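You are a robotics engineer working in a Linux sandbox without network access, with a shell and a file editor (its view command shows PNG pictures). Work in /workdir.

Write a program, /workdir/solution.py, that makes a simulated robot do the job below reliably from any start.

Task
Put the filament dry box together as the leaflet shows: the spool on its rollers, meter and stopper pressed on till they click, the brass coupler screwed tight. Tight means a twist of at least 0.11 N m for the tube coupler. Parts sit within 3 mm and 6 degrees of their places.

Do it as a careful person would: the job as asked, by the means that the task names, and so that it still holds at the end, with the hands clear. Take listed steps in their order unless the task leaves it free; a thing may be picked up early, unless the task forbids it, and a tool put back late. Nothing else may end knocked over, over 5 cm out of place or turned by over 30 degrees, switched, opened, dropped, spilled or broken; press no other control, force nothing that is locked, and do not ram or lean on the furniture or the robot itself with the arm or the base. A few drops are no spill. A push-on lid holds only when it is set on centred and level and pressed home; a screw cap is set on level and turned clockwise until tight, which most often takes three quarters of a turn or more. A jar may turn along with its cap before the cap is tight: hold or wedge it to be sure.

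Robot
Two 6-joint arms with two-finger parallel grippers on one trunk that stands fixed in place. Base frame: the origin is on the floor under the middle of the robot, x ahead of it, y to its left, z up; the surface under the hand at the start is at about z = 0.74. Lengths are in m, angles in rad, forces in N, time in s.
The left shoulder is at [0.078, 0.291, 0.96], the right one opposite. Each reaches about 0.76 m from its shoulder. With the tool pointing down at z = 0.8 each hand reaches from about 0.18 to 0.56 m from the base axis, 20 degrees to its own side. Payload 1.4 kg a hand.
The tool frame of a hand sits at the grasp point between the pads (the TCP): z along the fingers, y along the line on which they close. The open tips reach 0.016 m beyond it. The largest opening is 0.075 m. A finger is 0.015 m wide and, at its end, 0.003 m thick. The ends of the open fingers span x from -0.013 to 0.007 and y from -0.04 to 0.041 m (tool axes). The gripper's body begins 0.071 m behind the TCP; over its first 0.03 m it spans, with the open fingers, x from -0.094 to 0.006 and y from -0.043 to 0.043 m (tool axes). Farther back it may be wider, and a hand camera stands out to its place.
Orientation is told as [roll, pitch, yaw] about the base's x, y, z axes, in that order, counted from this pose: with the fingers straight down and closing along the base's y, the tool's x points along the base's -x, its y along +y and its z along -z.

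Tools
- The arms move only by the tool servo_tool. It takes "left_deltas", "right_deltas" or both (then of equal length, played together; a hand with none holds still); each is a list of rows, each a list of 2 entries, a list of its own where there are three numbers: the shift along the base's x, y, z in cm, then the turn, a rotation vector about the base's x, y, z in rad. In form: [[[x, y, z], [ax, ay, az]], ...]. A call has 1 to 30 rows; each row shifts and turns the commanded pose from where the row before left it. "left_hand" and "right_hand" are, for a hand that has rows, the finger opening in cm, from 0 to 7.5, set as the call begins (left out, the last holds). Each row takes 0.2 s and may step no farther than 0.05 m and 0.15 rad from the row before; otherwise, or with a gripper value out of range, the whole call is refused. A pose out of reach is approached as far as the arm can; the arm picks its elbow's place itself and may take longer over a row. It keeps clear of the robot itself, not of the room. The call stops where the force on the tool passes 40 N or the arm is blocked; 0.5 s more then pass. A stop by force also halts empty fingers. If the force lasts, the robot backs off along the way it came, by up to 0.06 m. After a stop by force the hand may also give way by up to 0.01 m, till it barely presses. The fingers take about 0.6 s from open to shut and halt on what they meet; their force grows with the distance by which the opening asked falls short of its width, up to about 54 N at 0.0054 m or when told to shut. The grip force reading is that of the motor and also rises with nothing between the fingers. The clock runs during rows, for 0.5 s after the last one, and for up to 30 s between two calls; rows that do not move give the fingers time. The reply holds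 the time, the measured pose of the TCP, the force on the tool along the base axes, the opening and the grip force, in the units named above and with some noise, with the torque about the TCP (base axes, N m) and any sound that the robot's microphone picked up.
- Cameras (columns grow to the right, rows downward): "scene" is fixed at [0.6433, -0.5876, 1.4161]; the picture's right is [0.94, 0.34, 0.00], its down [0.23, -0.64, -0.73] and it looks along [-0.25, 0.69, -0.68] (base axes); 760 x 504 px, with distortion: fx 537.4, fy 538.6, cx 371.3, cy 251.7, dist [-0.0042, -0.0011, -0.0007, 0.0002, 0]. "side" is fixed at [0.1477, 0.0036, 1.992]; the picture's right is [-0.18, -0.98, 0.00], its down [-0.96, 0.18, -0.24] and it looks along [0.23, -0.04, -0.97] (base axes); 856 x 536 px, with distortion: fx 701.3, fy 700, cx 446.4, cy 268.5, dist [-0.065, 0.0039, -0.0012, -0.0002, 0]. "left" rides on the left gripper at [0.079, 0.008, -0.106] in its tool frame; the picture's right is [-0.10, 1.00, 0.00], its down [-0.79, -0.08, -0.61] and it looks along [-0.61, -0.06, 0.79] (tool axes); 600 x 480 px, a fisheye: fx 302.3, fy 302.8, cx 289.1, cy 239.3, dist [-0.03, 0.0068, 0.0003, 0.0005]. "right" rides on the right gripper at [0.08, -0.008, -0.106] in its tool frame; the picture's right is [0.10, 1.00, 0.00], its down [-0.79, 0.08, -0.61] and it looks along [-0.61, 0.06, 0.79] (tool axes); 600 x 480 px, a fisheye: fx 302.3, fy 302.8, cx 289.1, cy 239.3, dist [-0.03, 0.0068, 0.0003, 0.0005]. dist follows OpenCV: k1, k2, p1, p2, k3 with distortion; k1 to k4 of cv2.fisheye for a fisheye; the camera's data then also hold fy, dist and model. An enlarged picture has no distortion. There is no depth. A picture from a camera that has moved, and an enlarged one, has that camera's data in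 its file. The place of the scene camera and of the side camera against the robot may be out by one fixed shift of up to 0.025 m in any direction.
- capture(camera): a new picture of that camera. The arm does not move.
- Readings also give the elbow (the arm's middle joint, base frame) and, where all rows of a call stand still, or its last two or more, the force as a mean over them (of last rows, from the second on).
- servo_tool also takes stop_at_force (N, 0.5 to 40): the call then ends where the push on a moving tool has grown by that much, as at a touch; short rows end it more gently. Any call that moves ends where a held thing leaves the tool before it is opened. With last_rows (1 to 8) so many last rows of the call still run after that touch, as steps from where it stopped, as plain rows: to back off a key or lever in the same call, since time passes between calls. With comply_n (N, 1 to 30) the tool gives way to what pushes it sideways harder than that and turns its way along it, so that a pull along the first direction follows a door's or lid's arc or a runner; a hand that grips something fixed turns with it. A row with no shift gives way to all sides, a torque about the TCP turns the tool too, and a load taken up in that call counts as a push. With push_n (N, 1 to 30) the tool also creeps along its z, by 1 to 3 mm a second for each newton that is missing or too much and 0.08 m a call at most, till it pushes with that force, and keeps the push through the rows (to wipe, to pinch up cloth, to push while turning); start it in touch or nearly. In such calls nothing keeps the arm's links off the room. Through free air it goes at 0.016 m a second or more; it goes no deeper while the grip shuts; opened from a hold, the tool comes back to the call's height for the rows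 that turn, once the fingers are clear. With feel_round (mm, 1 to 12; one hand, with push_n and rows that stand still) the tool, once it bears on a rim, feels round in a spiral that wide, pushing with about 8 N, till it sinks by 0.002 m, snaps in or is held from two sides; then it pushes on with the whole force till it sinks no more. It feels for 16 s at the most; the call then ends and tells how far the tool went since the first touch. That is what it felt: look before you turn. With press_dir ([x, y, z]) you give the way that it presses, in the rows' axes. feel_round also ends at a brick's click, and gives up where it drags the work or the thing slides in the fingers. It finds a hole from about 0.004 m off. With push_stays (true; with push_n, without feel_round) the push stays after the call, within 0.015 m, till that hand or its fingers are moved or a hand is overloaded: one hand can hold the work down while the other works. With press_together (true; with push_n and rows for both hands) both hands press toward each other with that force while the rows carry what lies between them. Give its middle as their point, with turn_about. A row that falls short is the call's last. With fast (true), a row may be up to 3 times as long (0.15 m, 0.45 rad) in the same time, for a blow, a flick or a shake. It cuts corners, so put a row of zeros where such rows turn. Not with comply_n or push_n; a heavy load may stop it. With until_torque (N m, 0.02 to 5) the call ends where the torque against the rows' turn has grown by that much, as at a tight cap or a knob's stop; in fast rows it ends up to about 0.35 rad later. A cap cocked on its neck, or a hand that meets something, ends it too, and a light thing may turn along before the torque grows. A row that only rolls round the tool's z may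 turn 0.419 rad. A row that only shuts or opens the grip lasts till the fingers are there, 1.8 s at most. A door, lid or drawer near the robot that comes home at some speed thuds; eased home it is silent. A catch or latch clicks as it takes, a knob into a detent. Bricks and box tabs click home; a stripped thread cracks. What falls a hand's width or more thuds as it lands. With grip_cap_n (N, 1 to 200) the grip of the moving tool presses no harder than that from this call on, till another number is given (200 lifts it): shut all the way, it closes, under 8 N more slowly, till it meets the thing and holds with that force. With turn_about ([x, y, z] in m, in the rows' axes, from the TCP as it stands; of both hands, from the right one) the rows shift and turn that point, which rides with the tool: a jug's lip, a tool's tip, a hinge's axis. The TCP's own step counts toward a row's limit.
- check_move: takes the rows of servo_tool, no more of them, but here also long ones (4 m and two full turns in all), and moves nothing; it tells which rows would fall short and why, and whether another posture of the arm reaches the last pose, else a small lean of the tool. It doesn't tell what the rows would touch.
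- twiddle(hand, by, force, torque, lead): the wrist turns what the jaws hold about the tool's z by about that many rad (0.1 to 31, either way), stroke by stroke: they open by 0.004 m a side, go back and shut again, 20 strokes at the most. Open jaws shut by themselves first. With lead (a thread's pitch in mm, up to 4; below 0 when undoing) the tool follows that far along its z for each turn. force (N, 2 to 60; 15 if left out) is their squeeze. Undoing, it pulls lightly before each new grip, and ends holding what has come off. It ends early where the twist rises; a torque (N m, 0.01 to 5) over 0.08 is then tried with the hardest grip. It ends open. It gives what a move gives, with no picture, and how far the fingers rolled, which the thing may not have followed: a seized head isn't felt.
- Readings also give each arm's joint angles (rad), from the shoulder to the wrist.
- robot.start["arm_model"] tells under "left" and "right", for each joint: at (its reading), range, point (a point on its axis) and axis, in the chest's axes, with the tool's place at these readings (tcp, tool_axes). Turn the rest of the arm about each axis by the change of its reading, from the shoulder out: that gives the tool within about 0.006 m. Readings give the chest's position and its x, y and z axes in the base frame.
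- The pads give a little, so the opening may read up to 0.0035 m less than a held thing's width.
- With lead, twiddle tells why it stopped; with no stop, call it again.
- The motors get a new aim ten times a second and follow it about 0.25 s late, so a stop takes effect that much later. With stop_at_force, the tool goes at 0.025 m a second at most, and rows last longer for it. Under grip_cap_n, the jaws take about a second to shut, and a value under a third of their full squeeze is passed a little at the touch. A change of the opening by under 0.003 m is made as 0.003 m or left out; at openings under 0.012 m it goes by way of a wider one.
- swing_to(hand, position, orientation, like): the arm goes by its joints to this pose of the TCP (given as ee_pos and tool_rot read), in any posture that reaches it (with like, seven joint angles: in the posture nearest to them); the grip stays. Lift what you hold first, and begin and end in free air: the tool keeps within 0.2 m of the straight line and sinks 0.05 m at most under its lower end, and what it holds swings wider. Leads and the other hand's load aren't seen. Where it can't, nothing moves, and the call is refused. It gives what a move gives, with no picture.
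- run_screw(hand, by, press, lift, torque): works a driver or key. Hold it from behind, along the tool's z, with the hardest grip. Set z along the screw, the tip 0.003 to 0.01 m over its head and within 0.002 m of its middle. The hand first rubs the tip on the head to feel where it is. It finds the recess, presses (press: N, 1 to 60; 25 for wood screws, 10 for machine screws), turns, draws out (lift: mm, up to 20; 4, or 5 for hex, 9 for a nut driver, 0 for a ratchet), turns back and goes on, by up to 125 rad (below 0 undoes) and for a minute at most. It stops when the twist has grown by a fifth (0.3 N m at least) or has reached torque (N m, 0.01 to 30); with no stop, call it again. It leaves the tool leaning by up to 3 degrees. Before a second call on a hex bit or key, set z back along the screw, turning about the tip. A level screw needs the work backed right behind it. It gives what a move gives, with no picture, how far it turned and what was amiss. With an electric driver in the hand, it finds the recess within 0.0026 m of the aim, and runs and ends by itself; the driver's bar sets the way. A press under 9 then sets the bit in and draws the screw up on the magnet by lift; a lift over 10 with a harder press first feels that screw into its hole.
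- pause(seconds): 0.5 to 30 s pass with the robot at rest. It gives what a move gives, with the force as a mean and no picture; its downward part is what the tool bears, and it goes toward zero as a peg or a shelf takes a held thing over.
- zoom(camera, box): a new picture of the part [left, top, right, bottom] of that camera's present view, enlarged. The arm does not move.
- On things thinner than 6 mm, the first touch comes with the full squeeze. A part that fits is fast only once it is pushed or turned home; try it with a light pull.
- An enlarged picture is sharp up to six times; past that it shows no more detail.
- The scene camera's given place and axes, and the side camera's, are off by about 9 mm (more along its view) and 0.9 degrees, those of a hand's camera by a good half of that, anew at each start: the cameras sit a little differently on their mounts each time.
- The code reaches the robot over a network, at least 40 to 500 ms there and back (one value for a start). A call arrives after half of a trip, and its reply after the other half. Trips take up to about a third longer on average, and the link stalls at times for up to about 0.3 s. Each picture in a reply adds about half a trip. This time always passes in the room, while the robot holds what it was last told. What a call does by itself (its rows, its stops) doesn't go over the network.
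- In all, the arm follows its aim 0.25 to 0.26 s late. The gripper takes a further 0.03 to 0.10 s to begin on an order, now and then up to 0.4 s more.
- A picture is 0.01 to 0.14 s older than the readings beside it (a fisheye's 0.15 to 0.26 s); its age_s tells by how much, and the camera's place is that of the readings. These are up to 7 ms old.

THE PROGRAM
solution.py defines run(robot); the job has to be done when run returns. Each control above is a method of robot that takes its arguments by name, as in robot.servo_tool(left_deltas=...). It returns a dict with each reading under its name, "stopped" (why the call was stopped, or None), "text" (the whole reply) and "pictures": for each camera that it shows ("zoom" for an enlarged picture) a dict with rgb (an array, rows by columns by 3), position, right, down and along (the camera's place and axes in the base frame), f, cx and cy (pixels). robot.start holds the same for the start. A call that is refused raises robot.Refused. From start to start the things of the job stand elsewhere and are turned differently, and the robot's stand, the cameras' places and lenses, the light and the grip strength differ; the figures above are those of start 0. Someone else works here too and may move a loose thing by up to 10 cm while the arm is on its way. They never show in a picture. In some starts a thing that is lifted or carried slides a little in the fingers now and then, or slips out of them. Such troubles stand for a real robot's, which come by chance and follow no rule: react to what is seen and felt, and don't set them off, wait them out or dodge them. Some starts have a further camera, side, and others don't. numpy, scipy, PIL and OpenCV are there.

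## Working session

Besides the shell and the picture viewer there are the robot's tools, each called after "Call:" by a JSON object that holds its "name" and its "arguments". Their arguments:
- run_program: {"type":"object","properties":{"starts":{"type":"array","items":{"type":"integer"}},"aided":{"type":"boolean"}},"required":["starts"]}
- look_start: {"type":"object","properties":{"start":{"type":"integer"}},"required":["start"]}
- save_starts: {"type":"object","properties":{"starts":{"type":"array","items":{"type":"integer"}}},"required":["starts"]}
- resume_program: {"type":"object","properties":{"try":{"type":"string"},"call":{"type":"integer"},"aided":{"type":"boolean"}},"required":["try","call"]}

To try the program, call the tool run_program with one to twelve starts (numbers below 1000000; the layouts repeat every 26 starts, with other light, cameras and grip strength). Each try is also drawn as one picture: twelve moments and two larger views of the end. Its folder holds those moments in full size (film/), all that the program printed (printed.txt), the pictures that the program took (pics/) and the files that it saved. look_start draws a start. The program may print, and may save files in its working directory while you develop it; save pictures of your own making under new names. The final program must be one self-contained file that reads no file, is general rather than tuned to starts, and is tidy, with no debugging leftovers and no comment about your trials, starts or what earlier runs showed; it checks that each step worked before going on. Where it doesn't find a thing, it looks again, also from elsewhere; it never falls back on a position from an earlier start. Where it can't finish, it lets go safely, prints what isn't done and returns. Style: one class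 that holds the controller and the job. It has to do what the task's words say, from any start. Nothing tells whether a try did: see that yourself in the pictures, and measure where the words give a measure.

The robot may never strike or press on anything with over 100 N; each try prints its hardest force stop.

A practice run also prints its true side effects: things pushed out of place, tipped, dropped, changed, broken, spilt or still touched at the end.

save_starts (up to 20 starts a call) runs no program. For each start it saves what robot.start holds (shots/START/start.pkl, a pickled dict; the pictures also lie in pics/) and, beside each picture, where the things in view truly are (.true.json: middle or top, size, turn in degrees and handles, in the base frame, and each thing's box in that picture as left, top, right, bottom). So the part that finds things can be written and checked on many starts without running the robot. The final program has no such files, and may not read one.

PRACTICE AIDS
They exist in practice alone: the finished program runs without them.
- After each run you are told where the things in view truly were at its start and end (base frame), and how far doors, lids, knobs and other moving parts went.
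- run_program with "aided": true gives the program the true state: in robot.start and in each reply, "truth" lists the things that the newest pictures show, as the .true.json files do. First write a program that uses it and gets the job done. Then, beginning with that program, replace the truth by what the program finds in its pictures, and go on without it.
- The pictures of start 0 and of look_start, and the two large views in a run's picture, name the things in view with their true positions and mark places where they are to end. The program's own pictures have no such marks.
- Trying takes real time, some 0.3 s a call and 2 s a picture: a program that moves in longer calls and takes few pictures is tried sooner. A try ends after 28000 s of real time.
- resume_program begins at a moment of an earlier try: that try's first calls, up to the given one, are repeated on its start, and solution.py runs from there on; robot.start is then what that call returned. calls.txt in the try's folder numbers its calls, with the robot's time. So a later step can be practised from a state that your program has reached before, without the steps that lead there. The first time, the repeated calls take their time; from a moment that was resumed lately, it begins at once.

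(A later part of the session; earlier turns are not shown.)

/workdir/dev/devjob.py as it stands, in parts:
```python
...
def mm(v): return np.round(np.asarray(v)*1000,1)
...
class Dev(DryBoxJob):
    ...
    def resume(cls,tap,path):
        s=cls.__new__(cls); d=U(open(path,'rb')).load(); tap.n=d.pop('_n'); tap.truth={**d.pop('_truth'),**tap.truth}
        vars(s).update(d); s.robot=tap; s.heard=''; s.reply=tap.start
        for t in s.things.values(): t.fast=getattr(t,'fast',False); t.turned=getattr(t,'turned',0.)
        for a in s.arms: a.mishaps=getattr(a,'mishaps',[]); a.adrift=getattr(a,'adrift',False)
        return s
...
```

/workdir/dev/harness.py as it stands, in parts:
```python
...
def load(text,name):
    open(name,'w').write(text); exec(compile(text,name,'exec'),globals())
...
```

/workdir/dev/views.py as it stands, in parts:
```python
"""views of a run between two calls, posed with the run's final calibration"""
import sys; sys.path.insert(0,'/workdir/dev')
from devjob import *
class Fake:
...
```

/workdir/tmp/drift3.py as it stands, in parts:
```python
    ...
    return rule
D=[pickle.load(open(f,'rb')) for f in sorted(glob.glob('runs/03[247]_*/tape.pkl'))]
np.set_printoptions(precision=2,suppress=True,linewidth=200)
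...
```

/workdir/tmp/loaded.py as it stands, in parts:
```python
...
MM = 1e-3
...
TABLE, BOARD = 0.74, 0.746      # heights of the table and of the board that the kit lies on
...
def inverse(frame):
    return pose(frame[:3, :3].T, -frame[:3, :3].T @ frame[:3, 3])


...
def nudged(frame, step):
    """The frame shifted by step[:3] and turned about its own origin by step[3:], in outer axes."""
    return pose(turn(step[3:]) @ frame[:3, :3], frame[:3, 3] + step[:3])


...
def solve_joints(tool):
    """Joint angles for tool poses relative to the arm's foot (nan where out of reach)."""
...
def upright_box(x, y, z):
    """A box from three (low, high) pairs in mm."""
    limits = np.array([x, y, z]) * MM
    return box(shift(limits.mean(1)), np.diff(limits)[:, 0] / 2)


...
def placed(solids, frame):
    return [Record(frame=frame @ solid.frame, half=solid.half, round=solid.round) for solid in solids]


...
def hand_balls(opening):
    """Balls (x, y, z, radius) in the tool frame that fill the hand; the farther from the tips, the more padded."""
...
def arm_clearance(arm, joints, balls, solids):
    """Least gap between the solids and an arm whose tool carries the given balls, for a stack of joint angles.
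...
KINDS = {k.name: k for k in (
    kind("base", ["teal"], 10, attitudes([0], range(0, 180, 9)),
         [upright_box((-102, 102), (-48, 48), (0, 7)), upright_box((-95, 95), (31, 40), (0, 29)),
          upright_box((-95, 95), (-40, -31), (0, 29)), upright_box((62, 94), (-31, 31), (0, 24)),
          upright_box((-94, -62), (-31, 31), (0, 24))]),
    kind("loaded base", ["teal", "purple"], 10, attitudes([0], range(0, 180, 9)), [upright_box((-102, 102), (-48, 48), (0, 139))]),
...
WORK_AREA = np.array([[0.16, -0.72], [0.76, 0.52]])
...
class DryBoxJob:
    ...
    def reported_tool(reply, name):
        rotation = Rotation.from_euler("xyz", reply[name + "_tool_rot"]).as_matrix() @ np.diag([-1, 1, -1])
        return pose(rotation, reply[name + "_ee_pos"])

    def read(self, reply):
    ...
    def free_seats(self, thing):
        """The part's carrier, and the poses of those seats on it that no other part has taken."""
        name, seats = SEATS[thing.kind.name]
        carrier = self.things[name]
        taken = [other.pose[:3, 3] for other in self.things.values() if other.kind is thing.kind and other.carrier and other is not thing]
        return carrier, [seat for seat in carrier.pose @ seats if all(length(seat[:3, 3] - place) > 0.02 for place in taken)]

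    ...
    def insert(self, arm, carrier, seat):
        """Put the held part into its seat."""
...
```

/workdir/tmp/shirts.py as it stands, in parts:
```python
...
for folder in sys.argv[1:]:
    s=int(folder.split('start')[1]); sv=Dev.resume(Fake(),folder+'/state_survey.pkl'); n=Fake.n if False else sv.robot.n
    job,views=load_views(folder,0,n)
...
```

View /workdir/runs/048_start145/film.png

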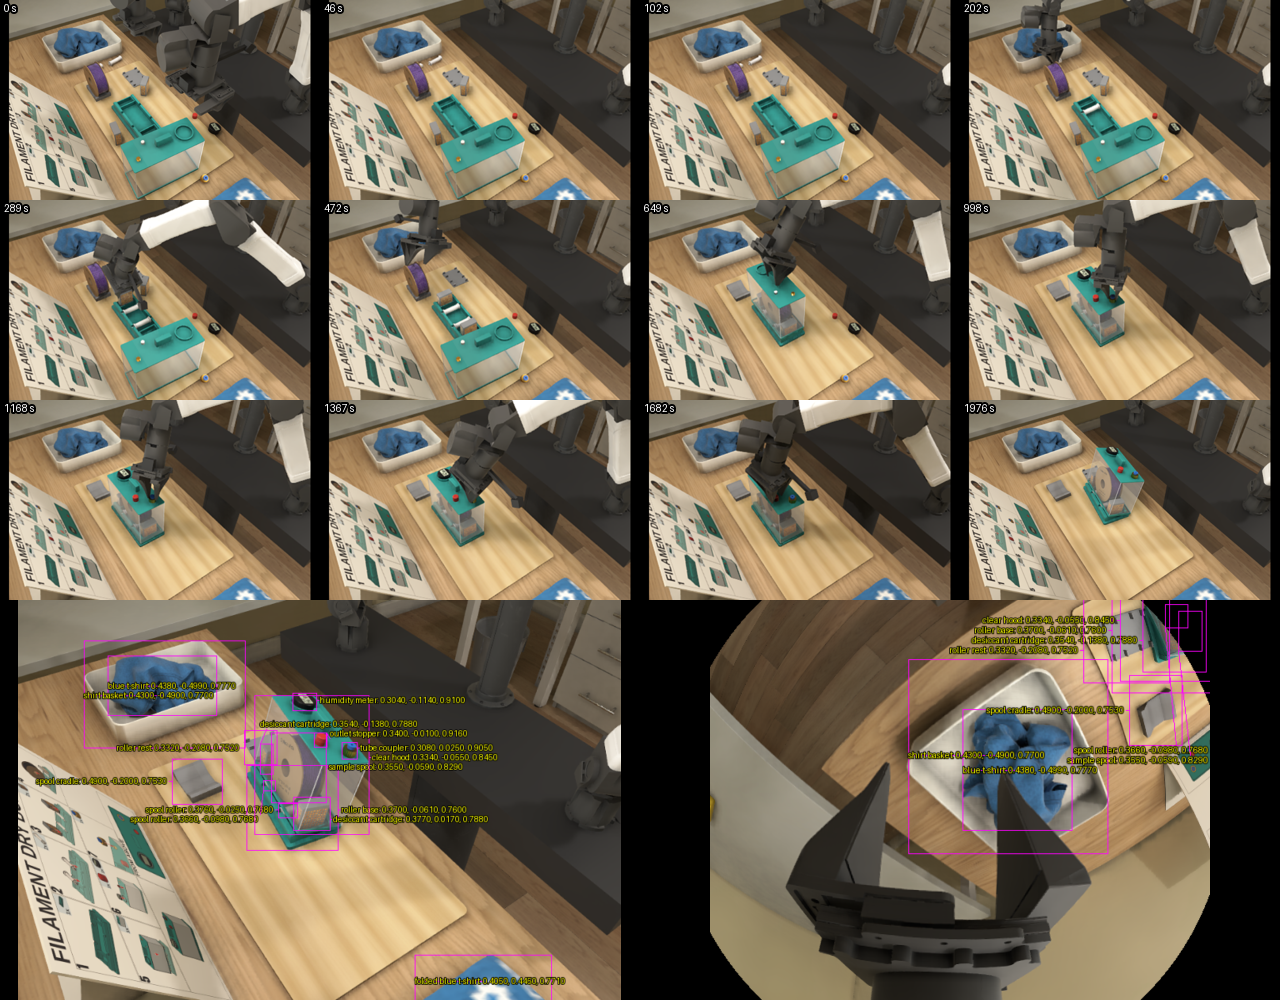

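```bash
cd /workdir && awk '/INJECT untracked/{p=1} p' runs/048_start145/log.txt | cut -c1-230 | head -60
```

```text
[800 1560s] INJECT untracked coupler
[800 1560s] INSPECT ['hood', 'stopper', 'meter', 'coupler']
[805 1577s]   refit hood sup 0.49 seen 0.30 moved [-0.  -0.6  1.7  4.9 -3.7 -3. ]
[810 1597s]   refit hood sup 0.69 seen 0.20 moved [-0.  -1.8 -1.2 -3.8  0.8  0.4]
[810 1597s] FIND hood [439.1  -4.9 755.2]
    cand hood 1 levels 3s [(44, 68, [436, -3, 756]), (33, 56, [436, 11, 756]), (16, 35, [460, 79, 751])]
[821 1626s]   found [437.9  -3.7 838.9] z-axis [0.03, -0.01, 1.0] [([0.44, -0.001, 0.837], 0)]
[821 1626s] INSPECT ['hood']
[823 1633s]   refit base sup 0.15 seen 0.18 moved [-6.9 -0.8 -0.5 -2.6 15.7  0.6]
[828 1653s]   refit base sup 0.16 seen 0.16 moved [ 0.8  2.6  4.4 -3.8 -1.5 -1.3]
[829 1653s]   refit base sup 0.09 seen 0.12 moved [-0.1  5.2 -3.   9.8  2.1  4.4]
[829 1653s]   refit hood sup 0.71 seen 0.18 moved [  2.5  -4.6  -5.8  -3.6 -25.5  -2.9]
[829 1653s]   judge hood amiss [1.3 9.9] 0.5deg False 0.00 [([-1.0, -1.0, 91.5], 180.0, 0)]
[829 1653s] TAKE stopper left cost 1.02 width 17 tilt 20 to board
[831 1671s]   refit stopper sup 0.61 seen 0.56 moved [ 0.3  1.6  0.3 -4.1  2.9  0. ]
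[835 1677s]   settle [ 2.9 -0.4  3.6] -> [-0.1  0.2 -6.1  4.5 19.  -2.6] 3 steps
[837 1679s]   refit stopper sup 0.43 seen 0.54 moved [-0.1 -0.2 -1.  -2.4 -1.5 -4. ]
[842 1686s]   settle [ 3.1 -4.   1.6] -> [-0.6  0.2  0.3  3.2 -0.1 -6.8] 5 steps
[844 1690s]   MOVED hood to [439.  -2. 851.] from [[441.0, -1.0, 837.0]]
[845 1690s]   hold open 16.0 sup 0.46 seen 0.46 moved [-0.9  0.1  0.3 -4.8 -5.5  4.4]
[846 1696s]   MOVED base to [370. -62. 760.] from [[441.0, -2.0, 760.0]]
[846 1696s]   MOVED hood to [331. -57. 845.] from [[439.0, -2.0, 851.0]]
[846 1696s]   !! ['stops so far: 1, the hardest at 42 N', 'stopped in row 19 (left hand): the force on the tool passed its limit at 42 N (the readings are from after the stop).']
Trying again: the left arm was stopped (stopped in row 19 (left hand): the force on the tool passed its limit at 42 N (the readings are from after the stop); the commanded pose is now the measured one).
[851 1701s]   refit hood sup 0.00 seen 0.06 moved [-0.   0.  -0.  -0.  -0.   0.3]
[851 1701s]   refit stopper sup 0.71 seen 0.68 moved [  0.4   1.5   5.2 115.1 -58.5  44.5]
[851 1701s]   judge stopper amiss [136.2  14.3] 18.0deg True 0.00 [([-46.2, -37.8, 170.5], 160.0, 18)]
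[851 1701s] INSPECT ['stopper']
[857 1720s]   refit hood sup 0.05 seen 0.30 moved [  4.3   5.6   1.4   7.7  36.3 -31. ]
[861 1738s]   refit hood sup 0.02 seen 0.45 moved [ -8.1  -1.8  -0.7  18.2 -30.8  17.8]
[861 1738s] FIND hood [438.9  -4.9 754.2]
    cand fallen hood 1 levels 20s [(17, 52, [431, -67, 784]), (16, 50, [372, -65, 774]), (6, 48, [297, -47, 742])]
    cand fallen hood 7 levels 21s [(16, 50, [372, -65, 774]), (6, 48, [297, -47, 742]), (14, 48, [432, -72, 818])]
    cand fallen hood 1 levels 5s [(20, 55, [357, -67, 766]), (9, 52, [312, -54, 753]), (15, 52, [254, -71, 744])]
[881 1820s]   found [330.6 -66.4 845.2] z-axis [-0.32, 0.01, 0.95] [([0.332, -0.057, 0.845], 18)]
[881 1820s] TAKE hood right cost 2.31 width 44 tilt 53 to base
[886 1846s]   refit hood sup 0.36 seen 0.63 moved [ -2.    5.    0.8 -29.6  24.9   4.6]
[888 1853s]   settle [0.6 3.1 2.3] -> [-0.6  0.2  0.3  5.9 -1.9 -5.2] 1 steps
[890 1855s]   refit hood sup 0.30 seen 0.61 moved [ 0.6 -0.6  0.6 -0.3 -2.5 -2.1]
[891 1860s]   settle [3.5 1.4 1.8] -> [-0.8 -0.7  0.8 -1.3 -2.5 -3.8] 1 steps
[894 1864s]   hold open 43.8 sup 0.25 seen 0.72 moved [ 0.3 -0.2 -0.1  1.1  1.5 -0.3]
Trying again: the hood can't be set down from this grasp.
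[894 1864s]   entered False [123.4  26.4] 18.1deg [([2.6, -40.0, 124.5], 179.0, 18)]
[896 1872s]   hold open 43.8 sup 0.25 seen 0.72 moved [ 0.  -0.   0.  -0.1  0.3  0. ]
[899 1880s]   lower: off [ 0.4 -0.4 -0. ] F [-0.8  0.   3.3] 2 steps
[903 1884s]   refit hood sup 0.35 seen 0.65 moved [-0.7  0.9  0.   2.5  4.5 -0.9]
[903 1884s] TAKE hood left cost 2.51 width 14 tilt 47 to base
[908 1908s]   refit hood sup 0.33 seen 0.31 moved [  0.4  -4.7  -0.6 -22.7 -10.8  -7.8]
[910 1914s]   settle [ 0.7 -2.9  2.2] -> [-0.5 -0.9  2.7 -5.9 -2.4 -3.2] 1 steps
[912 1916s]   refit hood sup 0.26 seen 0.25 moved [ 0.6 -0.1  0.  -0.5 -0.8 -0.5]
[913 1920s]   settle [ 1.8  0.8 -0.4] -> [ 0.5  1.  -0.7  1.1  6.8 -5.4] 1 steps
[916 1924s]   hold open 13.8 sup 0.25 seen 0.31 moved [-0.2 -0.9  0.3  4.3 -0.4 -2.9]
Trying again: no clear way for the left arm.
[916 1924s]   entered False [122.9  21.2] 17.9deg [([-4.2, -42.0, 119.5], 180.0, 17)]
Trying again: no clear way for the left arm.
[916 1924s]   entered False [122.9  21.2] 17.9deg [([-4.2, -42.0, 119.5], 180.0, 17)]
Trying again: no clear way for the left arm.
[916 1924s]   entered False [122.9  21.2] 17.9deg [([-4.2, -42.0, 119.5], 180.0, 17)]
Trying again: no clear way for the left arm.
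[916 1924s]   entered False [122.9  21.2] 17.9deg [([-4.2, -42.0, 119.5], 180.0, 17)]
```

```bash
cd /workdir && awk '/INJECT unseen/{p=1} p' runs/048_start150/log.txt | cut -c1-200 | grep -v "refit hood" | head -50
```

```text
[811 1545s] INJECT unseen meter
[811 1545s] INSPECT ['hood', 'stopper', 'meter', 'coupler']
[814 1550s]   refit base sup 0.25 seen 0.20 moved [-1.1  0.4 -0.1 -0.2 -0.1  6.1]
[814 1550s]   judge hood seated [0.5 0.5] 0.2deg False 0.00 [([1.0, 0.1, 91.5], -1.0, 0)]
[815 1550s]   refit stopper sup 0.67 seen 0.63 moved [ 0.1 -1.3 -0.   0.4 -4.4  0.3]
[815 1550s]   judge stopper seated [0.4 2.2] 0.5deg True 0.00 [([46.2, -22.6, 159.5], 214.0, 0)]
[816 1550s]   refit coupler sup 0.72 seen 0.70 moved [ 0.5  0.6  0.3 -2.9 -4.8  0.8]
[816 1550s]   judge coupler seated [0.2 1.3] 0.8deg True 3.03 [([76.3, 15.0, 160.5], 147.0, 0)]
[820 1569s] FIND meter [477.1 -53.6 903.1]
    cand meter 1 levels 0s []
    cand meter 18 levels 3s [(55, 80, [477, -52, 903]), (55, 78, [477, -52, 903]), (35, 59, [477, -52, 903])]
[832 1604s]   found [476.9 -52.2 902.9] z-axis [0.01, -0.0, 1.0] [([0.484, -0.048, 0.905], 0)]
[832 1604s] INSPECT ['meter']
[835 1610s]   refit meter sup 0.58 seen 0.77 moved [ 1.3 -1.5  0.6  3.7 -8.6 37.7]
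[835 1610s]   judge meter amiss [0.6 1.2] 179.2deg True 0.00 [([-61.1, -0.2, 159.5], -1.0, 0)]
[841 1629s]   refit meter sup 0.61 seen 0.78 moved [-0.8  0.1  0.4 -3.6  0.4  5.3]
[841 1629s]   judge meter amiss [0.3 1.6] 179.5deg True 0.00 [([-61.1, -0.2, 159.5], -1.0, 0)]
[841 1629s] FIND hood [ 471.3 -114.3  751.3]
    cand hood 1 levels 4s [(43, 72, [473, -117, 753]), (37, 67, [473, -117, 753]), (18, 36, [467, -202, 752])]
[851 1653s]   found [ 472.6 -116.3  836.7] z-axis [-0.0, 0.01, 1.0] [([0.481, -0.11, 0.837], 0)]
[851 1653s] INSPECT ['hood']
[853 1660s]   refit base sup 0.25 seen 0.07 moved [-3.5  0.4  0.1  0.2  0.3  6.5]
[854 1660s]   refit base sup 0.39 seen 0.03 moved [-0.1  0.   0.  -0.  -0.1  1.7]
[854 1660s]   judge hood seated [0.5 1.4] 0.2deg False 0.00 [([1.0, 0.1, 91.5], -1.0, 0)]
[854 1660s] PLACED hood [([1.0, 0.1, 91.5], -1.0, 0)]
[854 1660s] INSPECT ['hood', 'stopper', 'meter', 'coupler']
[857 1663s]   refit base sup 0.22 seen 0.06 moved [ 0.2  2.8  0.2 -0.1  0.   0.3]
[857 1663s]   judge hood seated [1. 2.] 0.5deg False 0.00 [([1.0, 0.1, 91.5], -1.0, 0)]
[858 1663s]   refit stopper sup 0.68 seen 0.63 moved [ 0.5 -0.  -0.2 11.4 10.8 -0.6]
[858 1663s]   judge stopper seated [0.4 2.1] 0.9deg True 0.00 [([46.2, -22.6, 159.5], 214.0, 0)]
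[859 1663s]   refit meter sup 0.61 seen 0.72 moved [ 0.5  0.2 -1.3  9.3  1.  -0.8]
[859 1663s]   judge meter amiss [0.3 0.3] 179.4deg True 0.00 [([-61.1, -0.2, 159.5], -1.0, 0)]
[860 1663s]   refit coupler sup 0.19 seen 0.74 moved [ 0.4 -0.2  0.1 16.2  9.7  1. ]
[860 1663s]   judge coupler unseen [0.2 1.3] 0.8deg True 3.03 [([76.3, 15.0, 160.5], 147.0, 0)]
[866 1684s]   refit meter sup 0.55 seen 0.81 moved [  0.1  -0.1   0.8 -20.2  -2.3   4.1]
[866 1684s]   judge meter amiss [0.3 1.1] 179.7deg True 0.00 [([-61.1, -0.2, 159.5], -1.0, 0)]
[867 1684s]   refit coupler sup 0.80 seen 0.70 moved [ 0.5  2.4  0.8  6.1 21.4 -0.2]
[867 1684s]   judge coupler seated [2.4 2.1] 0.7deg True 3.03 [([76.3, 15.0, 160.5], 147.0, 0)]
[867 1684s] FIND hood [ 472.4 -115.   752.7]
    cand hood 1 levels 4s [(51, 81, [472, -114, 753]), (41, 69, [468, -115, 753]), (17, 36, [516, -174, 750])]
[878 1713s]   found [ 472.3 -115.   836.5] z-axis [0.01, -0.01, 1.0] [([0.481, -0.11, 0.837], 0)]
[878 1713s] INSPECT ['hood']
[880 1721s]   refit base sup 0.00 seen 0.00 moved [ 0.   0.  -0.   0.1 -0.  -0. ]
[881 1721s]   refit base sup 0.00 seen 0.00 moved [ 0.   0.  -0.   0.1 -0.  -0. ]
[881 1721s]   judge hood seated [0.6 1.5] 0.2deg False 0.00 [([1.0, 0.1, 91.5], -1.0, 0)]
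[881 1721s] PLACED hood [([1.0, 0.1, 91.5], -1.0, 0)]
[881 1721s] INSPECT ['hood', 'stopper', 'meter', 'coupler']
[884 1726s]   refit base sup 0.19 seen 0.06 moved [ 0.2  2.7  0.1 -0.   0.  -0.4]
[884 1726s]   judge hood seated [0.9 1.7] 0.4deg False 0.00 [([1.0, 0.1, 91.5], -1.0, 0)]
[885 1726s]   refit stopper sup 0.72 seen 0.63 moved [-0.1  0.1 -0.1 12.9 -1.9 -2.5]
```

```bash
cd /workdir && awk '/INJECT unseen/{p=1} p' runs/048_start149/log.txt | cut -c1-220 | head -62
```

```text
[275 716s] INJECT unseen spool
[275 716s] INSPECT ['cartridge 1', 'cartridge 2', 'spool']
[277 723s]   refit base sup 0.36 seen 0.23 moved [ 0.  -1.5 -0.6  1.1 -0.9  0.6]
[278 723s]   refit base sup 0.48 seen 0.22 moved [ 0.8 -0.  -0.9 -0.1  1.1 -1.6]
[278 723s]   refit cartridge 1 sup 0.57 seen 0.47 moved [  1.   -0.   -3.8 -17.6   5.5   1.6]
[278 723s]   judge cartridge 1 seated [0.9 1.6] 0.7deg False 0.00 [([77.4, 0.3, 37.5], 180.0, 0), ([-79.3, 0.2, 37.5], 180.0, 0)]
[279 723s]   refit base sup 0.29 seen 0.04 moved [-0.3  0.  -1.  -1.4  0.6  5.2]
[279 723s]   refit cartridge 2 sup 0.00 seen 0.00 moved [0. 0. 0. 0. 0. 0.]
[279 723s]   judge cartridge 2 seated [1.7 1.6] 3.8deg False 0.00 [([77.4, 0.3, 37.5], 180.0, 0), ([-79.3, 0.2, 37.5], 180.0, 0)]
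[284 746s]   refit base sup 0.37 seen 0.07 moved [ 0.8  0.6 -0.4  0.2 -1.3 -5. ]
[284 746s] FIND spool [387.8 -13.8 823.8]
[285 752s]   MOVED hood to [364. 266. 813.] from [[385.0, 155.0, 829.0]]
[285 752s]   MOVED stopper to [352. 259. 748.] from [[366.0, 233.0, 754.0]]
    cand spool 1 levels 1s [(51, 82, [455, 21, 786]), (51, 78, [455, 20, 786]), (50, 74, [455, 21, 787])]
[294 769s]   found [454.8  20.6 786.3] z-axis [0.32, 0.07, 0.94] [([0.451, 0.02, 0.786], 102)]
[294 769s] PLACED cartridge 1 [([77.6, -0.1, 37.5], 179.0, 0), ([-78.8, -0.6, 37.5], 180.0, 0)]
[294 769s] TAKE spool left cost 3.07 width 48 tilt 21 to base
[299 811s]   refit spool sup 0.46 seen 0.57 moved [ -1.1   0.4  -0.4 -13.5  -5.2   4.5]
[300 813s]   settle [-0.2 -1.6  1.4] -> [ -0.2  -1.6   1.4   3.5 -11.5  -7.1] 0 steps
[302 815s]   refit spool sup 0.55 seen 0.54 moved [ 0.4 -0.2 -0.5 -0.9  3.2 -0.9]
[304 818s]   settle [ 0.   2.  -2.3] -> [-1.5  0.5 -0.1 -1.8 11.6  1.4] 2 steps
[307 821s]   hold open 47.1 sup 0.50 seen 0.53 moved [  -4.1   -1.4    6.4   30.6 -160.3  -36. ]
Trying again: the spool can't be set down from this grasp.
[307 821s]   entered False [79.6 19.3] 78.4deg [([-15.9, 75.7, 59.5], 229.0, 100)]
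[309 826s]   hold open 46.9 sup 0.50 seen 0.53 moved [ 0.  -0.2 -0.   4.1 -0.9 -5.3]
[312 832s]   lower: off [-0.5 -0.5  9.4] F [ 2.1 -3.1  7.2] 2 steps
[316 837s]   refit spool sup 0.48 seen 0.57 moved [ -0.6  -0.4  -5.7  35.4 145.6 -17.7]
[316 837s] TAKE spool left cost 3.09 width 48 tilt 23 to base
[318 868s]   refit spool sup 0.46 seen 0.57 moved [-0.2 -1.3 -1.  -1.   0.6 -1.6]
[319 870s]   settle [ 1.4 -0.4  2.2] -> [ 1.4 -0.4  2.2  6.  -1.1 -1.9] 0 steps
[321 872s]   refit spool sup 0.53 seen 0.53 moved [-0.   0.6 -0.5 -1.2  2.2 -0.7]
[323 875s]   settle [-1.3  3.1 -1.9] -> [ -0.   -0.3  -0.7 -18.1  -4.5  -1.5] 2 steps
[326 879s]   hold open 46.4 sup 0.50 seen 0.52 moved [  -3.4   -1.6    6.8   50.5 -172.9  -48.9]
Trying again: the spool can't be set down from this grasp.
[326 879s]   entered False [86.6 14.7] 80.9deg [([-12.4, 85.1, 63.5], 226.0, 100)]
[328 888s]   hold open 46.2 sup 0.42 seen 0.52 moved [ -0.1  -0.3   0.2   9.2  -3.2 -10.4]
[331 895s]   lower: off [-0.8  0.   1.8] F [-3.6  3.2  2.3] 2 steps
[335 900s]   refit spool sup 0.49 seen 0.56 moved [  1.8   5.5  -1.6 -62.9  64.9  31.4]
[335 900s] TAKE spool right cost 0.00 width 44 tilt 2 to base
[340 930s]   refit spool sup 0.48 seen 0.57 moved [-0.5 -3.8 -2.1 16.5 -3.6 10.1]
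[342 934s]   settle [0.8 1.6 1.7] -> [ 0.   0.8  1.7  0.2 -8.5 -2.5] 1 steps
[344 935s]   refit spool sup 0.57 seen 0.54 moved [ 0.4 -0.4  0.1  0.4  0.5 -2. ]
[344 935s]   settle [-0.  -1.   0.3] -> [-0.  -1.   0.3 -4.  -1.3 -4.9] 0 steps
[347 940s]   hold open 43.9 sup 0.54 seen 0.48 moved [ 0.1 -0.1 -0.1 -0.7  1.   5. ]
[349 945s]   hold open 43.9 sup 0.50 seen 0.48 moved [ 0.  -0.   0.   0.4  1.5  0.7]
[350 945s]   refit base sup 0.42 seen 0.14 moved [-2.2  0.6  1.  -0.5  0.6  5.5]
[352 950s]   hold open 43.9 sup 0.48 seen 0.48 moved [-0.   0.   0.1 -0.1  0.6 -0.1]
[353 950s]   refit base sup 0.41 seen 0.16 moved [ 1.   0.3  0.8  0.6 -0.   2.2]
[355 954s]   hold open 43.9 sup 0.48 seen 0.48 moved [ 0.  -0.  -0.   0.4  0.1 -0.3]
[356 954s]   refit base sup 0.41 seen 0.16 moved [ 0.1 -0.5  0.2  0.1  0.3  0.4]
[361 963s]   settle [ 5.1  1.4 -3.8] -> [-0.8 -0.8 -1.  -0.9 12.6  8.8] 5 steps
[362 963s]   hold open 43.9 sup 0.47 seen 0.48 moved [-0.  -0.  -0.   0.9  0.8 -0.7]
[363 963s]   refit base sup 0.39 seen 0.13 moved [ 0.5  0.4  0.5 -0.1 -0.3  0.7]
[363 963s]   settle [-0.6 -0.5 -0.4] -> [-0.6 -0.5 -0.4 -0.4 13.3  8.9] 0 steps
[364 968s]   dip: off [-1.1 -0.1  2.9] rim 4.5
[366 971s]   lower: off [-0.6 -1.   0.3] F [ 2.2  3.8 -0.8] 2 steps
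[367 971s]   hold open 43.9 sup 0.49 seen 0.48 moved [ 0.  -0.   0.   0.6  0.8 -0.5]
[368 971s]   refit base sup 0.42 seen 0.15 moved [-0.1  0.1 -0.2  0.4  0.1  1.2]
[368 971s]   entered True [1.2 0.5] 0.3deg [([-0.3, -1.0, 79.5], 180.0, 176)]
[372 979s]   refit base sup 0.42 seen 0.20 moved [-0.3 -1.2  0.8 -0.2 -0.1 -2.8]
[372 979s]   refit spool sup 0.53 seen 0.57 moved [-0.   0.8  0.1 -6.   2.5  1.2]
[372 979s]   judge spool seated [0.8 0.8] 0.2deg False 0.00 [([-0.3, -1.0, 79.5], 180.0, 176)]
```

```bash
cd /workdir && awk '/INJECT miss/{p=1} p' runs/048_start140/log.txt | cut -c1-200 | grep -v "stroke" | head -42; echo; awk '/INJECT slip/{p=1} p' runs/048_start149/log.txt | cut -c1-200 | grep -v "stroke" | head -36
```

```text
[532 1225s] INJECT miss
Trying again: the coupler pretends to be missed.
[536 1234s] FIND hood [491.1 -75.5 755. ]
    cand hood 1 levels 4s [(48, 73, [491, -74, 755]), (36, 57, [487, -72, 755]), (18, 36, [518, -121, 754])]
[545 1259s]   found [491.3 -74.1 838. ] z-axis [0.01, -0.0, 1.0] [([0.49, -0.064, 0.837], 0)]
[545 1259s] INSPECT ['hood']
[547 1268s]   refit base sup 0.33 seen 0.14 moved [ 0.9  0.6  0.1  0.4  0.1 -7.9]
[548 1268s]   refit base sup 0.26 seen 0.19 moved [ 0.   0.4  0.  -0.1  0.1 -1.4]
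[548 1268s]   refit hood sup 0.56 seen 0.35 moved [-1.5 -2.   1.9 -8.2  6.1  8. ]
[548 1268s]   judge hood seated [1.3 1.4] 0.9deg False 0.00 [([-1.4, -0.4, 91.5], -179.0, 0)]
[548 1268s] FIND coupler [ 543.5 -132.8  912.1]
    cand coupler 1 levels 0s []
    cand coupler 19 levels 2s [(75, 92, [539, -137, 915]), (74, 92, [543, -133, 910]), (36, 50, [542, -134, 912])]
[556 1292s]   found [ 539.1 -136.7  914.7] z-axis [0.0, 0.0, 1.0] [([0.542, -0.121, 0.909], 0)]
[556 1292s] INSPECT ['coupler']
[558 1299s]   refit hood sup 0.61 seen 0.22 moved [  3.3  -0.5   0.6  -1.6 -18.5  -3.1]
[559 1299s]   refit hood sup 0.58 seen 0.21 moved [-3.2 -2.1  6.5 -1.7  8.  -0.2]
[559 1299s]   refit coupler sup 0.24 seen 0.66 moved [  6.3   4.7  -4.6 -13.5  -2.2   1. ]
[559 1299s]   judge coupler seated [1.4 1.6] 0.9deg False 0.39 [([-76.7, -16.9, 163.5], 48.0, 0)]
[559 1299s] TAKE coupler right cost 5.52 width 22 tilt 39 to hood
[561 1308s]   refit coupler sup 0.75 seen 0.53 moved [ -1.   -0.6  -6.4   9.4  15.3 -42.1]
[562 1311s]   settle [-0.2  0.8 -0.4] -> [-0.2  0.8 -0.4  2.2 -1.6  0.7] 0 steps
[564 1313s]   refit coupler sup 0.63 seen 0.54 moved [-0.5  0.3 -0.1  8.9 -2.1 -7.6]
[564 1313s]   settle [-0.2  0.3 -0.9] -> [-0.2  0.3 -0.9  6.1 -6.7 -9.9] 0 steps
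[583 1350s]   refit hood sup 0.06 seen 0.09 moved [-0.1  1.7 -0.4 11.2 -4.2  0.1]
[583 1350s]   refit coupler sup 0.74 seen 0.52 moved [ 0.4 -0.2 -0.6 -9.6  7.2 -6.7]
[583 1350s]   judge coupler seated [2.3 5.1] 0.9deg False 0.68 [([-76.7, -16.9, 162.5], -58.0, 0)]
Trying again: the coupler can't be grasped as it seems to lie.
[583 1350s] FIND hood [490.2 -77.7 763.8]
    cand hood 1 levels 4s [(46, 78, [494, -76, 755]), (40, 70, [493, -75, 755]), (6, 33, [502, -64, 753])]
[591 1371s]   found [493.3 -75.3 838.1] z-axis [-0.0, 0.01, 1.0] [([0.491, -0.064, 0.837], 0)]
[591 1371s] INSPECT ['hood']
[593 1379s]   refit base sup 0.31 seen 0.10 moved [-0.7 -0.2  0.1  0.1 -0.3  7.4]
[594 1379s]   refit base sup 0.23 seen 0.14 moved [ 0.1  0.2  0.  -0.1  0.3 -0.3]
[594 1379s]   refit hood sup 0.51 seen 0.24 moved [-0.5  2.  -0.1 10.   6.5  0.5]
[594 1379s]   judge hood seated [0.5 0.5] 0.2deg False 0.00 [([-0.5, -0.9, 91.5], -180.0, 0)]
[594 1379s] FIND coupler [ 544.4 -130.   901.6]
    cand coupler 1 levels 0s []
    cand coupler 19 levels 2s [(89, 121, [544, -132, 910]), (92, 112, [544, -133, 911]), (27, 47, [542, -132, 908])]
[602 1399s]   found [ 544.4 -132.5  909.7] z-axis [0.03, -0.06, 1.0] [([0.543, -0.122, 0.908], 0)]
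[602 1399s] INSPECT ['coupler']
[604 1406s]   refit hood sup 0.48 seen 0.34 moved [ 0.8 -0.4  1.7  0.4 -1.6  1.8]

[746 1804s] INJECT slip
Trying again: the coupler pretends to slip.
[749 1809s] FIND hood [390.2 -11.3 754.9]
    cand hood 1 levels 4s [(52, 85, [388, -13, 754]), (47, 77, [387, -14, 754]), (33, 57, [367, 43, 755])]
[761 1839s]   found [388.3 -13.1 837.8] z-axis [0.0, 0.0, 1.0] [([0.385, -0.012, 0.837], 0)]
[761 1839s] INSPECT ['hood']
[763 1848s]   refit base sup 0.23 seen 0.17 moved [-2.3  0.6 -0.1  0.1 -0.2  1.5]
[764 1848s]   refit base sup 0.13 seen 0.17 moved [-0.4  0.1 -0.1 -0.1 -0.1  0.5]
[764 1848s]   refit hood sup 0.42 seen 0.39 moved [-0.  -1.3  2.  -1.1  3.6 -2. ]
[764 1848s]   judge hood seated [0.9 2.5] 0.5deg False 0.00 [([-0.7, 1.2, 91.5], 180.0, 0)]
[764 1848s] FIND coupler [350.9  56.9 910. ]
    cand coupler 1 levels 0s []
    cand coupler 19 levels 1s []
    cand coupler 1 levels 1s []
    cand coupler 19 levels 4s [(51, 75, [356, 56, 906]), (25, 42, [357, 63, 914]), (22, 39, [356, 56, 904])]
[783 1909s]   found [355.6  56.3 905.9] z-axis [0.05, 0.02, 1.0] [([0.35, 0.057, 0.908], 0)]
[783 1909s] INSPECT ['coupler']
[785 1916s]   refit hood sup 0.64 seen 0.23 moved [ 2.9  1.4 -2.2  5.1 -5.4  3.7]
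[786 1916s]   refit hood sup 0.49 seen 0.09 moved [-0.1 -0.4  0.6 -0.4 -2.6 -2.3]
[786 1916s]   refit coupler sup 0.56 seen 0.76 moved [ -3.3  -0.6   5.2  35.9 -30.   -1.2]
[786 1916s]   judge coupler seated [0.4 2.8] 1.4deg False 1.22 [([-76.4, -14.7, 162.5], 105.0, 0)]
[786 1916s] TAKE coupler left cost 2.81 width 22 tilt 10 to hood
[791 1935s]   refit coupler sup 0.67 seen 0.71 moved [ -0.4   1.8  -0.4 -29.6 -10.3   2.7]
[792 1937s]   settle [ 1.7 -0.1 -0.2] -> [ 1.7 -0.1 -0.2  0.7 -0.1 -8.4] 0 steps
[794 1939s]   refit coupler sup 0.62 seen 0.70 moved [ 0.1  0.3 -0.1 -0.   4.6 -0. ]
[795 1941s]   settle [ 0.6  0.8 -1.4] -> [ 0.1 -0.1  1.3  0.1  0.9  3.3] 1 steps
[818 1979s]   refit hood sup 0.56 seen 0.10 moved [-0.1  2.5 -0.2 -1.5 -0.1  2.6]
[818 1979s]   refit coupler sup 0.56 seen 0.70 moved [ 0.2 -1.9  0.6  5.  20.   0.2]
[818 1979s]   judge coupler seated [1.2 2.8] 0.3deg False 1.74 [([-76.7, -15.7, 161.5], -82.0, 0)]
[818 1979s] TAKE coupler left cost 2.67 width 22 tilt 0 to hood
[821 1990s]   refit coupler sup 0.51 seen 0.76 moved [-0.9 -1.3 -0.5 -4.2  9.4  9.6]
[823 1993s]   settle [ 2.5 -1.7  1.2] -> [ 1.4 -0.8 -1.5 -0.   5.8 -5.1] 1 steps
[825 1994s]   refit coupler sup 0.63 seen 0.71 moved [-0.5  0.  -0.7 -3.   3.7 -1.6]
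[827 1997s]   settle [-1.4  0.1 -1.6] -> [-1.2  0.7 -0.8  6.8  5.4 -3.2] 2 steps
[851 2037s]   refit hood sup 0.58 seen 0.10 moved [ 1.4 -0.9  0.1  1.8  1.6 -3.5]
[851 2037s]   refit coupler sup 0.42 seen 0.76 moved [-2.2  1.1  0.8 -7.4 24.1 -0.9]
```

```bash
cd /workdir && cat > tmp/c149.py <<'E'
import sys; sys.path.insert(0,'/workdir/dev')
from views import *
f='runs/048_start149'
job=Dev.resume(Fake(),f+'/state_survey.pkl'); d=pickle.load(open(f+'/tape.pkl','rb'))
spool=placed(KINDS['spool'].solids,job.free_seats(job.things['spool'])[1][0]); hood=placed(KINDS['hood'].solids,job.things['hood'].pose)
p=np.array([.388,-.014]); area=np.clip([p-.14,p+.14],*WORK_AREA); un=[upright_box(*area.T/MM,(700,(BOARD+.175)/MM))]
for i in (285,286):
    n,k,r=d['log'][i-1]; name=[a for a in('left','right') if a+'_deltas' in k][0]; arm=job.arms[name=='right']
    T=DryBoxJob.reported_tool(d['log'][i-2][2],name); Ts=[T]
    for s,w in k[name+'_deltas']: T=nudged(T,np.r_[np.array(s)/100,w]); Ts.append(T)
    q=solve_joints(inverse(arm.foot)@np.array(Ts)); b=hand_balls(.075)
    print(i,name); [print('  ',t,mm(arm_clearance(arm,q,b,s)).round()) for t,s in(('unseen',un),('spool',spool),('hood',hood))]
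E
python3 tmp/c149.py; cat > tmp/cov.py <<'E'
import sys,glob,dis
runs=[d for r in sys.argv[1:] for d in glob.glob(f'/workdir/runs/{r}_start*')]
src=open(runs[0]+'/loaded.py').read(); hit=set()
for d in runs: hit|=set(map(int,open(d+'/cov.txt').read().split()))
lines=set()
def walk(c):
    lines.update(l for _,_,l in c.co_lines() if l)
    for k in c.co_consts:
        if hasattr(k,'co_lines'): walk(k)
walk(compile(src,'x','exec')); L=src.split('\n')
for n in sorted(lines-hit): print(n,L[n-1].strip()[:130])
E
python3 tmp/cov.py 048; grep -B7 -m2 "met something" runs/048_start141/log.txt | cut -c1-170
```

```text
127 scale = scale * np.polyval([k[4], k[1], k[0], 1], np.minimum((x * x + y * y) / z ** 2, 2))
141 if k is not None:
142 for _ in range(5):
143 true = seen / np.polyval([k[4], k[1], k[0], 1], true ** 2)
144 return unit(np.concatenate([unit(flat) * true, np.ones_like(true)], -1))
185 return None
1213 except self.robot.Refused as refusal:
1214 raise NoWay(f"a move of the {arm.name} arm was refused ({refusal})") from refusal
1223 thing, arm.held, arm.load = arm.held, None, 0.0
1224 raise self.missing(thing, "slipped out of the fingers")
1357 raise NoWay(f"the {arm.name} arm doesn't reach there")
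1535 raise NoWay(f"no place for the {arm.name} hand to look from")
1564 raise Trouble("the base and its board were not found")
1636 beneath = inverse(footprint(hood.pose)) @ footprint(thing.pose)
1637 self.search_for(hood, hood.kind)
1638 self.move(thing, footprint(hood.pose) @ beneath @ inverse(footprint(thing.pose)))
1665 raise Trouble(f"the {thing.name} was not found")
1697 found.pose = found.pose @ spin(Z * np.pi)
1783 down = swing(thing.pose[:3, face] * np.sign(thing.pose[2, face]), Z) if face < 2 else np.eye(3)
1784 rests = rests + yawed(45, 360, pose(down @ thing.pose[:3, :3]))
1814 carrier, seats = self.board, [place for place in self.places_aside(thing, targets=targets) if place[2, 2] > 0.7]
1923 raise self.missing(thing, "was missed by the fingers")
2130 aim = inverse(carrier.pose) @ shift(self.error_of_sight(arm, carrier.pose @ seat)) @ carrier.pose @ seat
2132 raise self.missing(carrier, f"doesn't take the {thing.name}")
2136 ray = unit(arm.held.pose[:3, 3] - (true_tool(arm) @ arm.mount)[:3, 3])
2137 return ray * np.clip((self.height_over(arm, seat) - arm.held.kind.rim) * ray[2] / (ray[2] ** 2 + 0.05), -3.5 * MM, 3.5 * MM)
2154 raise NoWay(f"no hand gets at the {thing.name} to press it")
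2164 return self.inspect([thing])
2198 break
2227 unseat(thing)
2289 raise Trouble("the kit was not found")
2327 DryBoxJob(robot).run()
[549 1058s] TAKE coupler left cost 4.63 width 22 tilt 29 to hood
[552 1067s]   refit coupler sup 0.72 seen 0.70 moved [ -5.5  -2.1   1.5   0.9 -20.8  45.7]
[554 1070s]   settle [-1.8  0.3 -1.8] -> [ 0.2  0.3  0.8  7.8 -6.9 -1.2] 1 steps
[556 1072s]   refit coupler sup 0.38 seen 0.61 moved [-2.9  0.5 -3.2 -0.9  5.7 11.3]
[559 1077s]   settle [-0.3 -0.4  6.8] -> [ -0.2  -0.3  -0.8  -7.5 -21.  -12.3] 3 steps
[559 1077s] INJECT miss
Trying again: the coupler pretends to be missed.
Trying again: the left hand met something.
--
[707 1370s]   stroke 5 [   0.8    1.6   -0.4   -3.    -5.2 -239.2] F [ 4.  -2.   4.2] T [-90.  30.  60.] [(-12.0, 0.907), (94.0, 0.837)]
[708 1372s]   stroke 5 [   0.6    1.1    0.5    1.7   -1.7 -241.5] F [ 1.  -0.2  1.1] T [-160.  -10.  100.] [(-26.0, 0.907), (94.0, 0.838)]
[709 1374s]   stroke 5 [   2.2    1.5   -2.7   -0.4    4.1 -242.3] F [-3.9  1.4  3.4] T [-170.   50.   90.] [(-39.0, 0.907), (94.0, 0.837)]
[710 1376s]   stroke 5 [   1.6    0.1   -0.2    4.2   -6.6 -247. ] F [-4.2  2.1  3.9] T [-80. 100.  80.] [(-53.0, 0.907), (94.0, 0.837)]
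[711 1378s]   stroke 5 [   1.5    0.1   -0.1   -1.4   -7.  -243.8] F [-3.9  1.6  4. ] T [-40. 120.  70.] [(-66.0, 0.907), (94.0, 0.838)]
[712 1380s]   stroke 5 [   1.4   -0.9    0.2   -0.1   -5.4 -248.4] F [-4.   1.2  4.3] T [ 40. 110. 110.] [(-80.0, 0.907), (94.0, 0.838)]
[713 1383s]   stroke 4 [   2.9   -1.1    0.9    0.1   -1.7 -197.5] F [-2.3  0.3  4.8] T [110. 160.  90.] [(-92.0, 0.907), (94.0, 0.838)]
Trying again: the left hand met something.Traceback (most recent call last):
  File "/workdir/tmp/c149.py", line 9, in <module>
    T=DryBoxJob.reported_tool(d['log'][i-2][2],name); Ts=[T]
  File "/workdir/tmp/loaded.py", line 1185, in reported_tool
    rotation = Rotation.from_euler("xyz", reply[name + "_tool_rot"]).as_matrix() @ np.diag([-1, 1, -1])
                                          ~~~~~^^^^^^^^^^^^^^^^^^^^
KeyError: 'left_tool_rot'
```

```bash
cd /workdir && sed -i "s/T=DryBoxJob.reported_tool(d\['log'\]\[i-2\]\[2\],name)/T=DryBoxJob.reported_tool([x[2] for x in d['log'][:i-1] if name+'_tool_rot' in x[2]][-1],name)/" tmp/c149.py && python3 tmp/c149.py; python3 tmp/tp.py runs/048_start141 711 720; python3 tmp/tp.py runs/048_start141 559 566; sed -n 115,150p src/a_geometry.py; grep -n "sight_lines\|project(" src/*.py | cut -c1-60 | wc -l
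```

```text
285 left
   unseen [-91. -73. -71. -69. -66. -64. -61. -57. -54. -49. -45. -36. -24.  -9.   3.  15.  21.  21.  21.  21.  21.  21.  21.  21.  21.  21.  21.  21.  21.  21.  21.]
   spool [ 18.  15.   8.   0.  -8. -16. -20. -12.   0.  11.  18.  21.  21.  21.  21.  21.  21.  21.  21.  21.  21.  21.  21.  21.  21.  21.  21.  21.  21.  21.  21.]
   hood [21. 21. 21. 21. 21. 21. 21. 21. 21. 21. 21.  9. -1.  2. 10. 16. 21. 21. 21. 21. 21. 21. 21. 21. 21. 21. 21. 21. 21. 21. 21.]
286 left
   unseen [21. 21. 21. 21. 21. 21. 21. 21. 21.]
   spool [21. 21. 21. 21. 21. 21. 21. 21. 21.]
   hood [21. 21. 21. 21. 21. 21. 21. 21. 21.]
711 se l 7 q [-382.  671. 1176.  891. -416.  943.] lead [ 3. 54. -0. 52. -4. 23.] F [-5.  1.  4.] op 20 
712 se l 7 q [-370.  755. 1025. 1071. -482. 1220.] lead [ 4. 56. -4. 49.  1. 20.] F [-5.  1.  3.] op 20 
713 se l 6 q [-364.  861.  829. 1267. -512. 1449.] lead [ 4. 43. 24. 28.  4. 17.] F [ 2. -1.  7.] op 20 
714 se l 2 q [-367.  856.  833. 1264. -511. 1446.] lead [ 1.  6. -4.  3. -2.  1.] F [-3.  0. -0.] op 20 
715 se l 1 q [-366.  854.  826. 1268. -513. 1446.] lead [-1.  8.  3. -2. -0.  1.] F [-5.  1. -2.] op 30 
716 se l 10 q [-315.  909.  572. 1374. -519. 1497.] lead [  7.  19.  -5. 132. -17.  16.] F [-7.  1. -4.] op 30 
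717 sw l 0 q [-315.  908.  585. 1364. -517. 1496.] lead [  1.   1. -13.  10.  -1.   1.] F [-3.  0. -1.] op 30 
718 se l 2 q [-316.  910.  578. 1364. -517. 1495.] lead [-1. -2.  6.  0.  1.  0.] F [ 2. -0.  1.] op 30 
719 se l 1 q [-316.  920.  599. 1369. -518. 1497.] lead [ -0. -11. -15.  -4.   1.  -2.] F [-2.  1. -2.] op 40 
720 se l 4 q [-299.  922.  561. 1370. -518. 1514.] lead [  6.  45. -51.  76.   2.  12.] F [-6.  1. -2.] op 40 
559 se l 3 q [ -550.   864.   811.  1245.   474. -1182.] lead [  6.  18.   2.  -4.  20. -10.] F [-6.  4. -1.] op 42 
560 se l 1 q [ -550.   868.   804.  1249.   475. -1183.] lead [ 6. 14.  9. -8. 18. -9.] F [-3.  2.  1.] op 20 
561 se l 2 q [ -552.   866.   805.  1250.   474. -1182.] lead [-1.  2. -1. -1. -1.  1.] F [-5.  4. -3.] op 20 
562 se l 1 q [ -554.   868.   788.  1260.   475. -1183.] lead [  1.   0.  16. -11.  -1.   1.] F [-3.  2. -1.] op 30 
563 se l 10 q [ -601.   950.   476.  1400.   482. -1238.] lead [ -9.  -7.  51. 103.  20. -10.] F [-4.  5. -4.] op 30 
564 sw l 0 q [ -601.   951.   485.  1392.   486. -1237.] lead [-1. -0. -9.  8. -4. -1.] F [1. 1. 0.] op 30 
565 se l 2 q [ -598.   955.   495.  1395.   484. -1236.] lead [ -2.  -4. -12.  -2.   3.  -0.] F [-0.  1. -0.] op 30 
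566 se l 1 q [ -598.   956.   454.  1396.   484. -1236.] lead [-1. -4. 30. -3.  4. -0.] F [ 1. -1.  1.] op 40 
def project(lens, points):
    """Pixels of points given in the camera's axes."""
    x, y, z = np.moveaxis(np.asarray(points, float), -1, 0)
    k = lens.get("dist")
    if lens.get("model") == "fisheye":
        radius = np.maximum(np.hypot(x, y), 1e-12)
        angle = np.arctan2(radius, z)
        scale = angle * np.polyval([*k[::-1], 1], angle ** 2) / radius
    else:
        z = np.maximum(z, 1e-4)
        scale = 1 / z
        if k is not None:
            scale = scale * np.polyval([k[4], k[1], k[0], 1], np.minimum((x * x + y * y) / z ** 2, 2))
    return np.stack([lens["f"] * x * scale + lens["cx"], lens.get("fy", lens["f"]) * y * scale + lens["cy"]], -1)


def sight_lines(lens, pixels):
    """Unit directions, in the camera's axes, of pixels."""
    pixels = np.asarray(pixels, float)
    flat = (pixels - [lens["cx"], lens["cy"]]) / [lens["f"], lens.get("fy", lens["f"])]
    seen = length(flat)[..., None]
    true, k = seen, lens.get("dist")
    if lens.get("model") == "fisheye":
        for _ in range(5):
            true = seen / np.polyval([*k[::-1], 1], true ** 2)
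        return np.concatenate([unit(flat) * np.sin(true), np.cos(true)], -1)
    if k is not None:
        for _ in range(5):
            true = seen / np.polyval([k[4], k[1], k[0], 1], true ** 2)
    return unit(np.concatenate([unit(flat) * true, np.ones_like(true)], -1))

14
```

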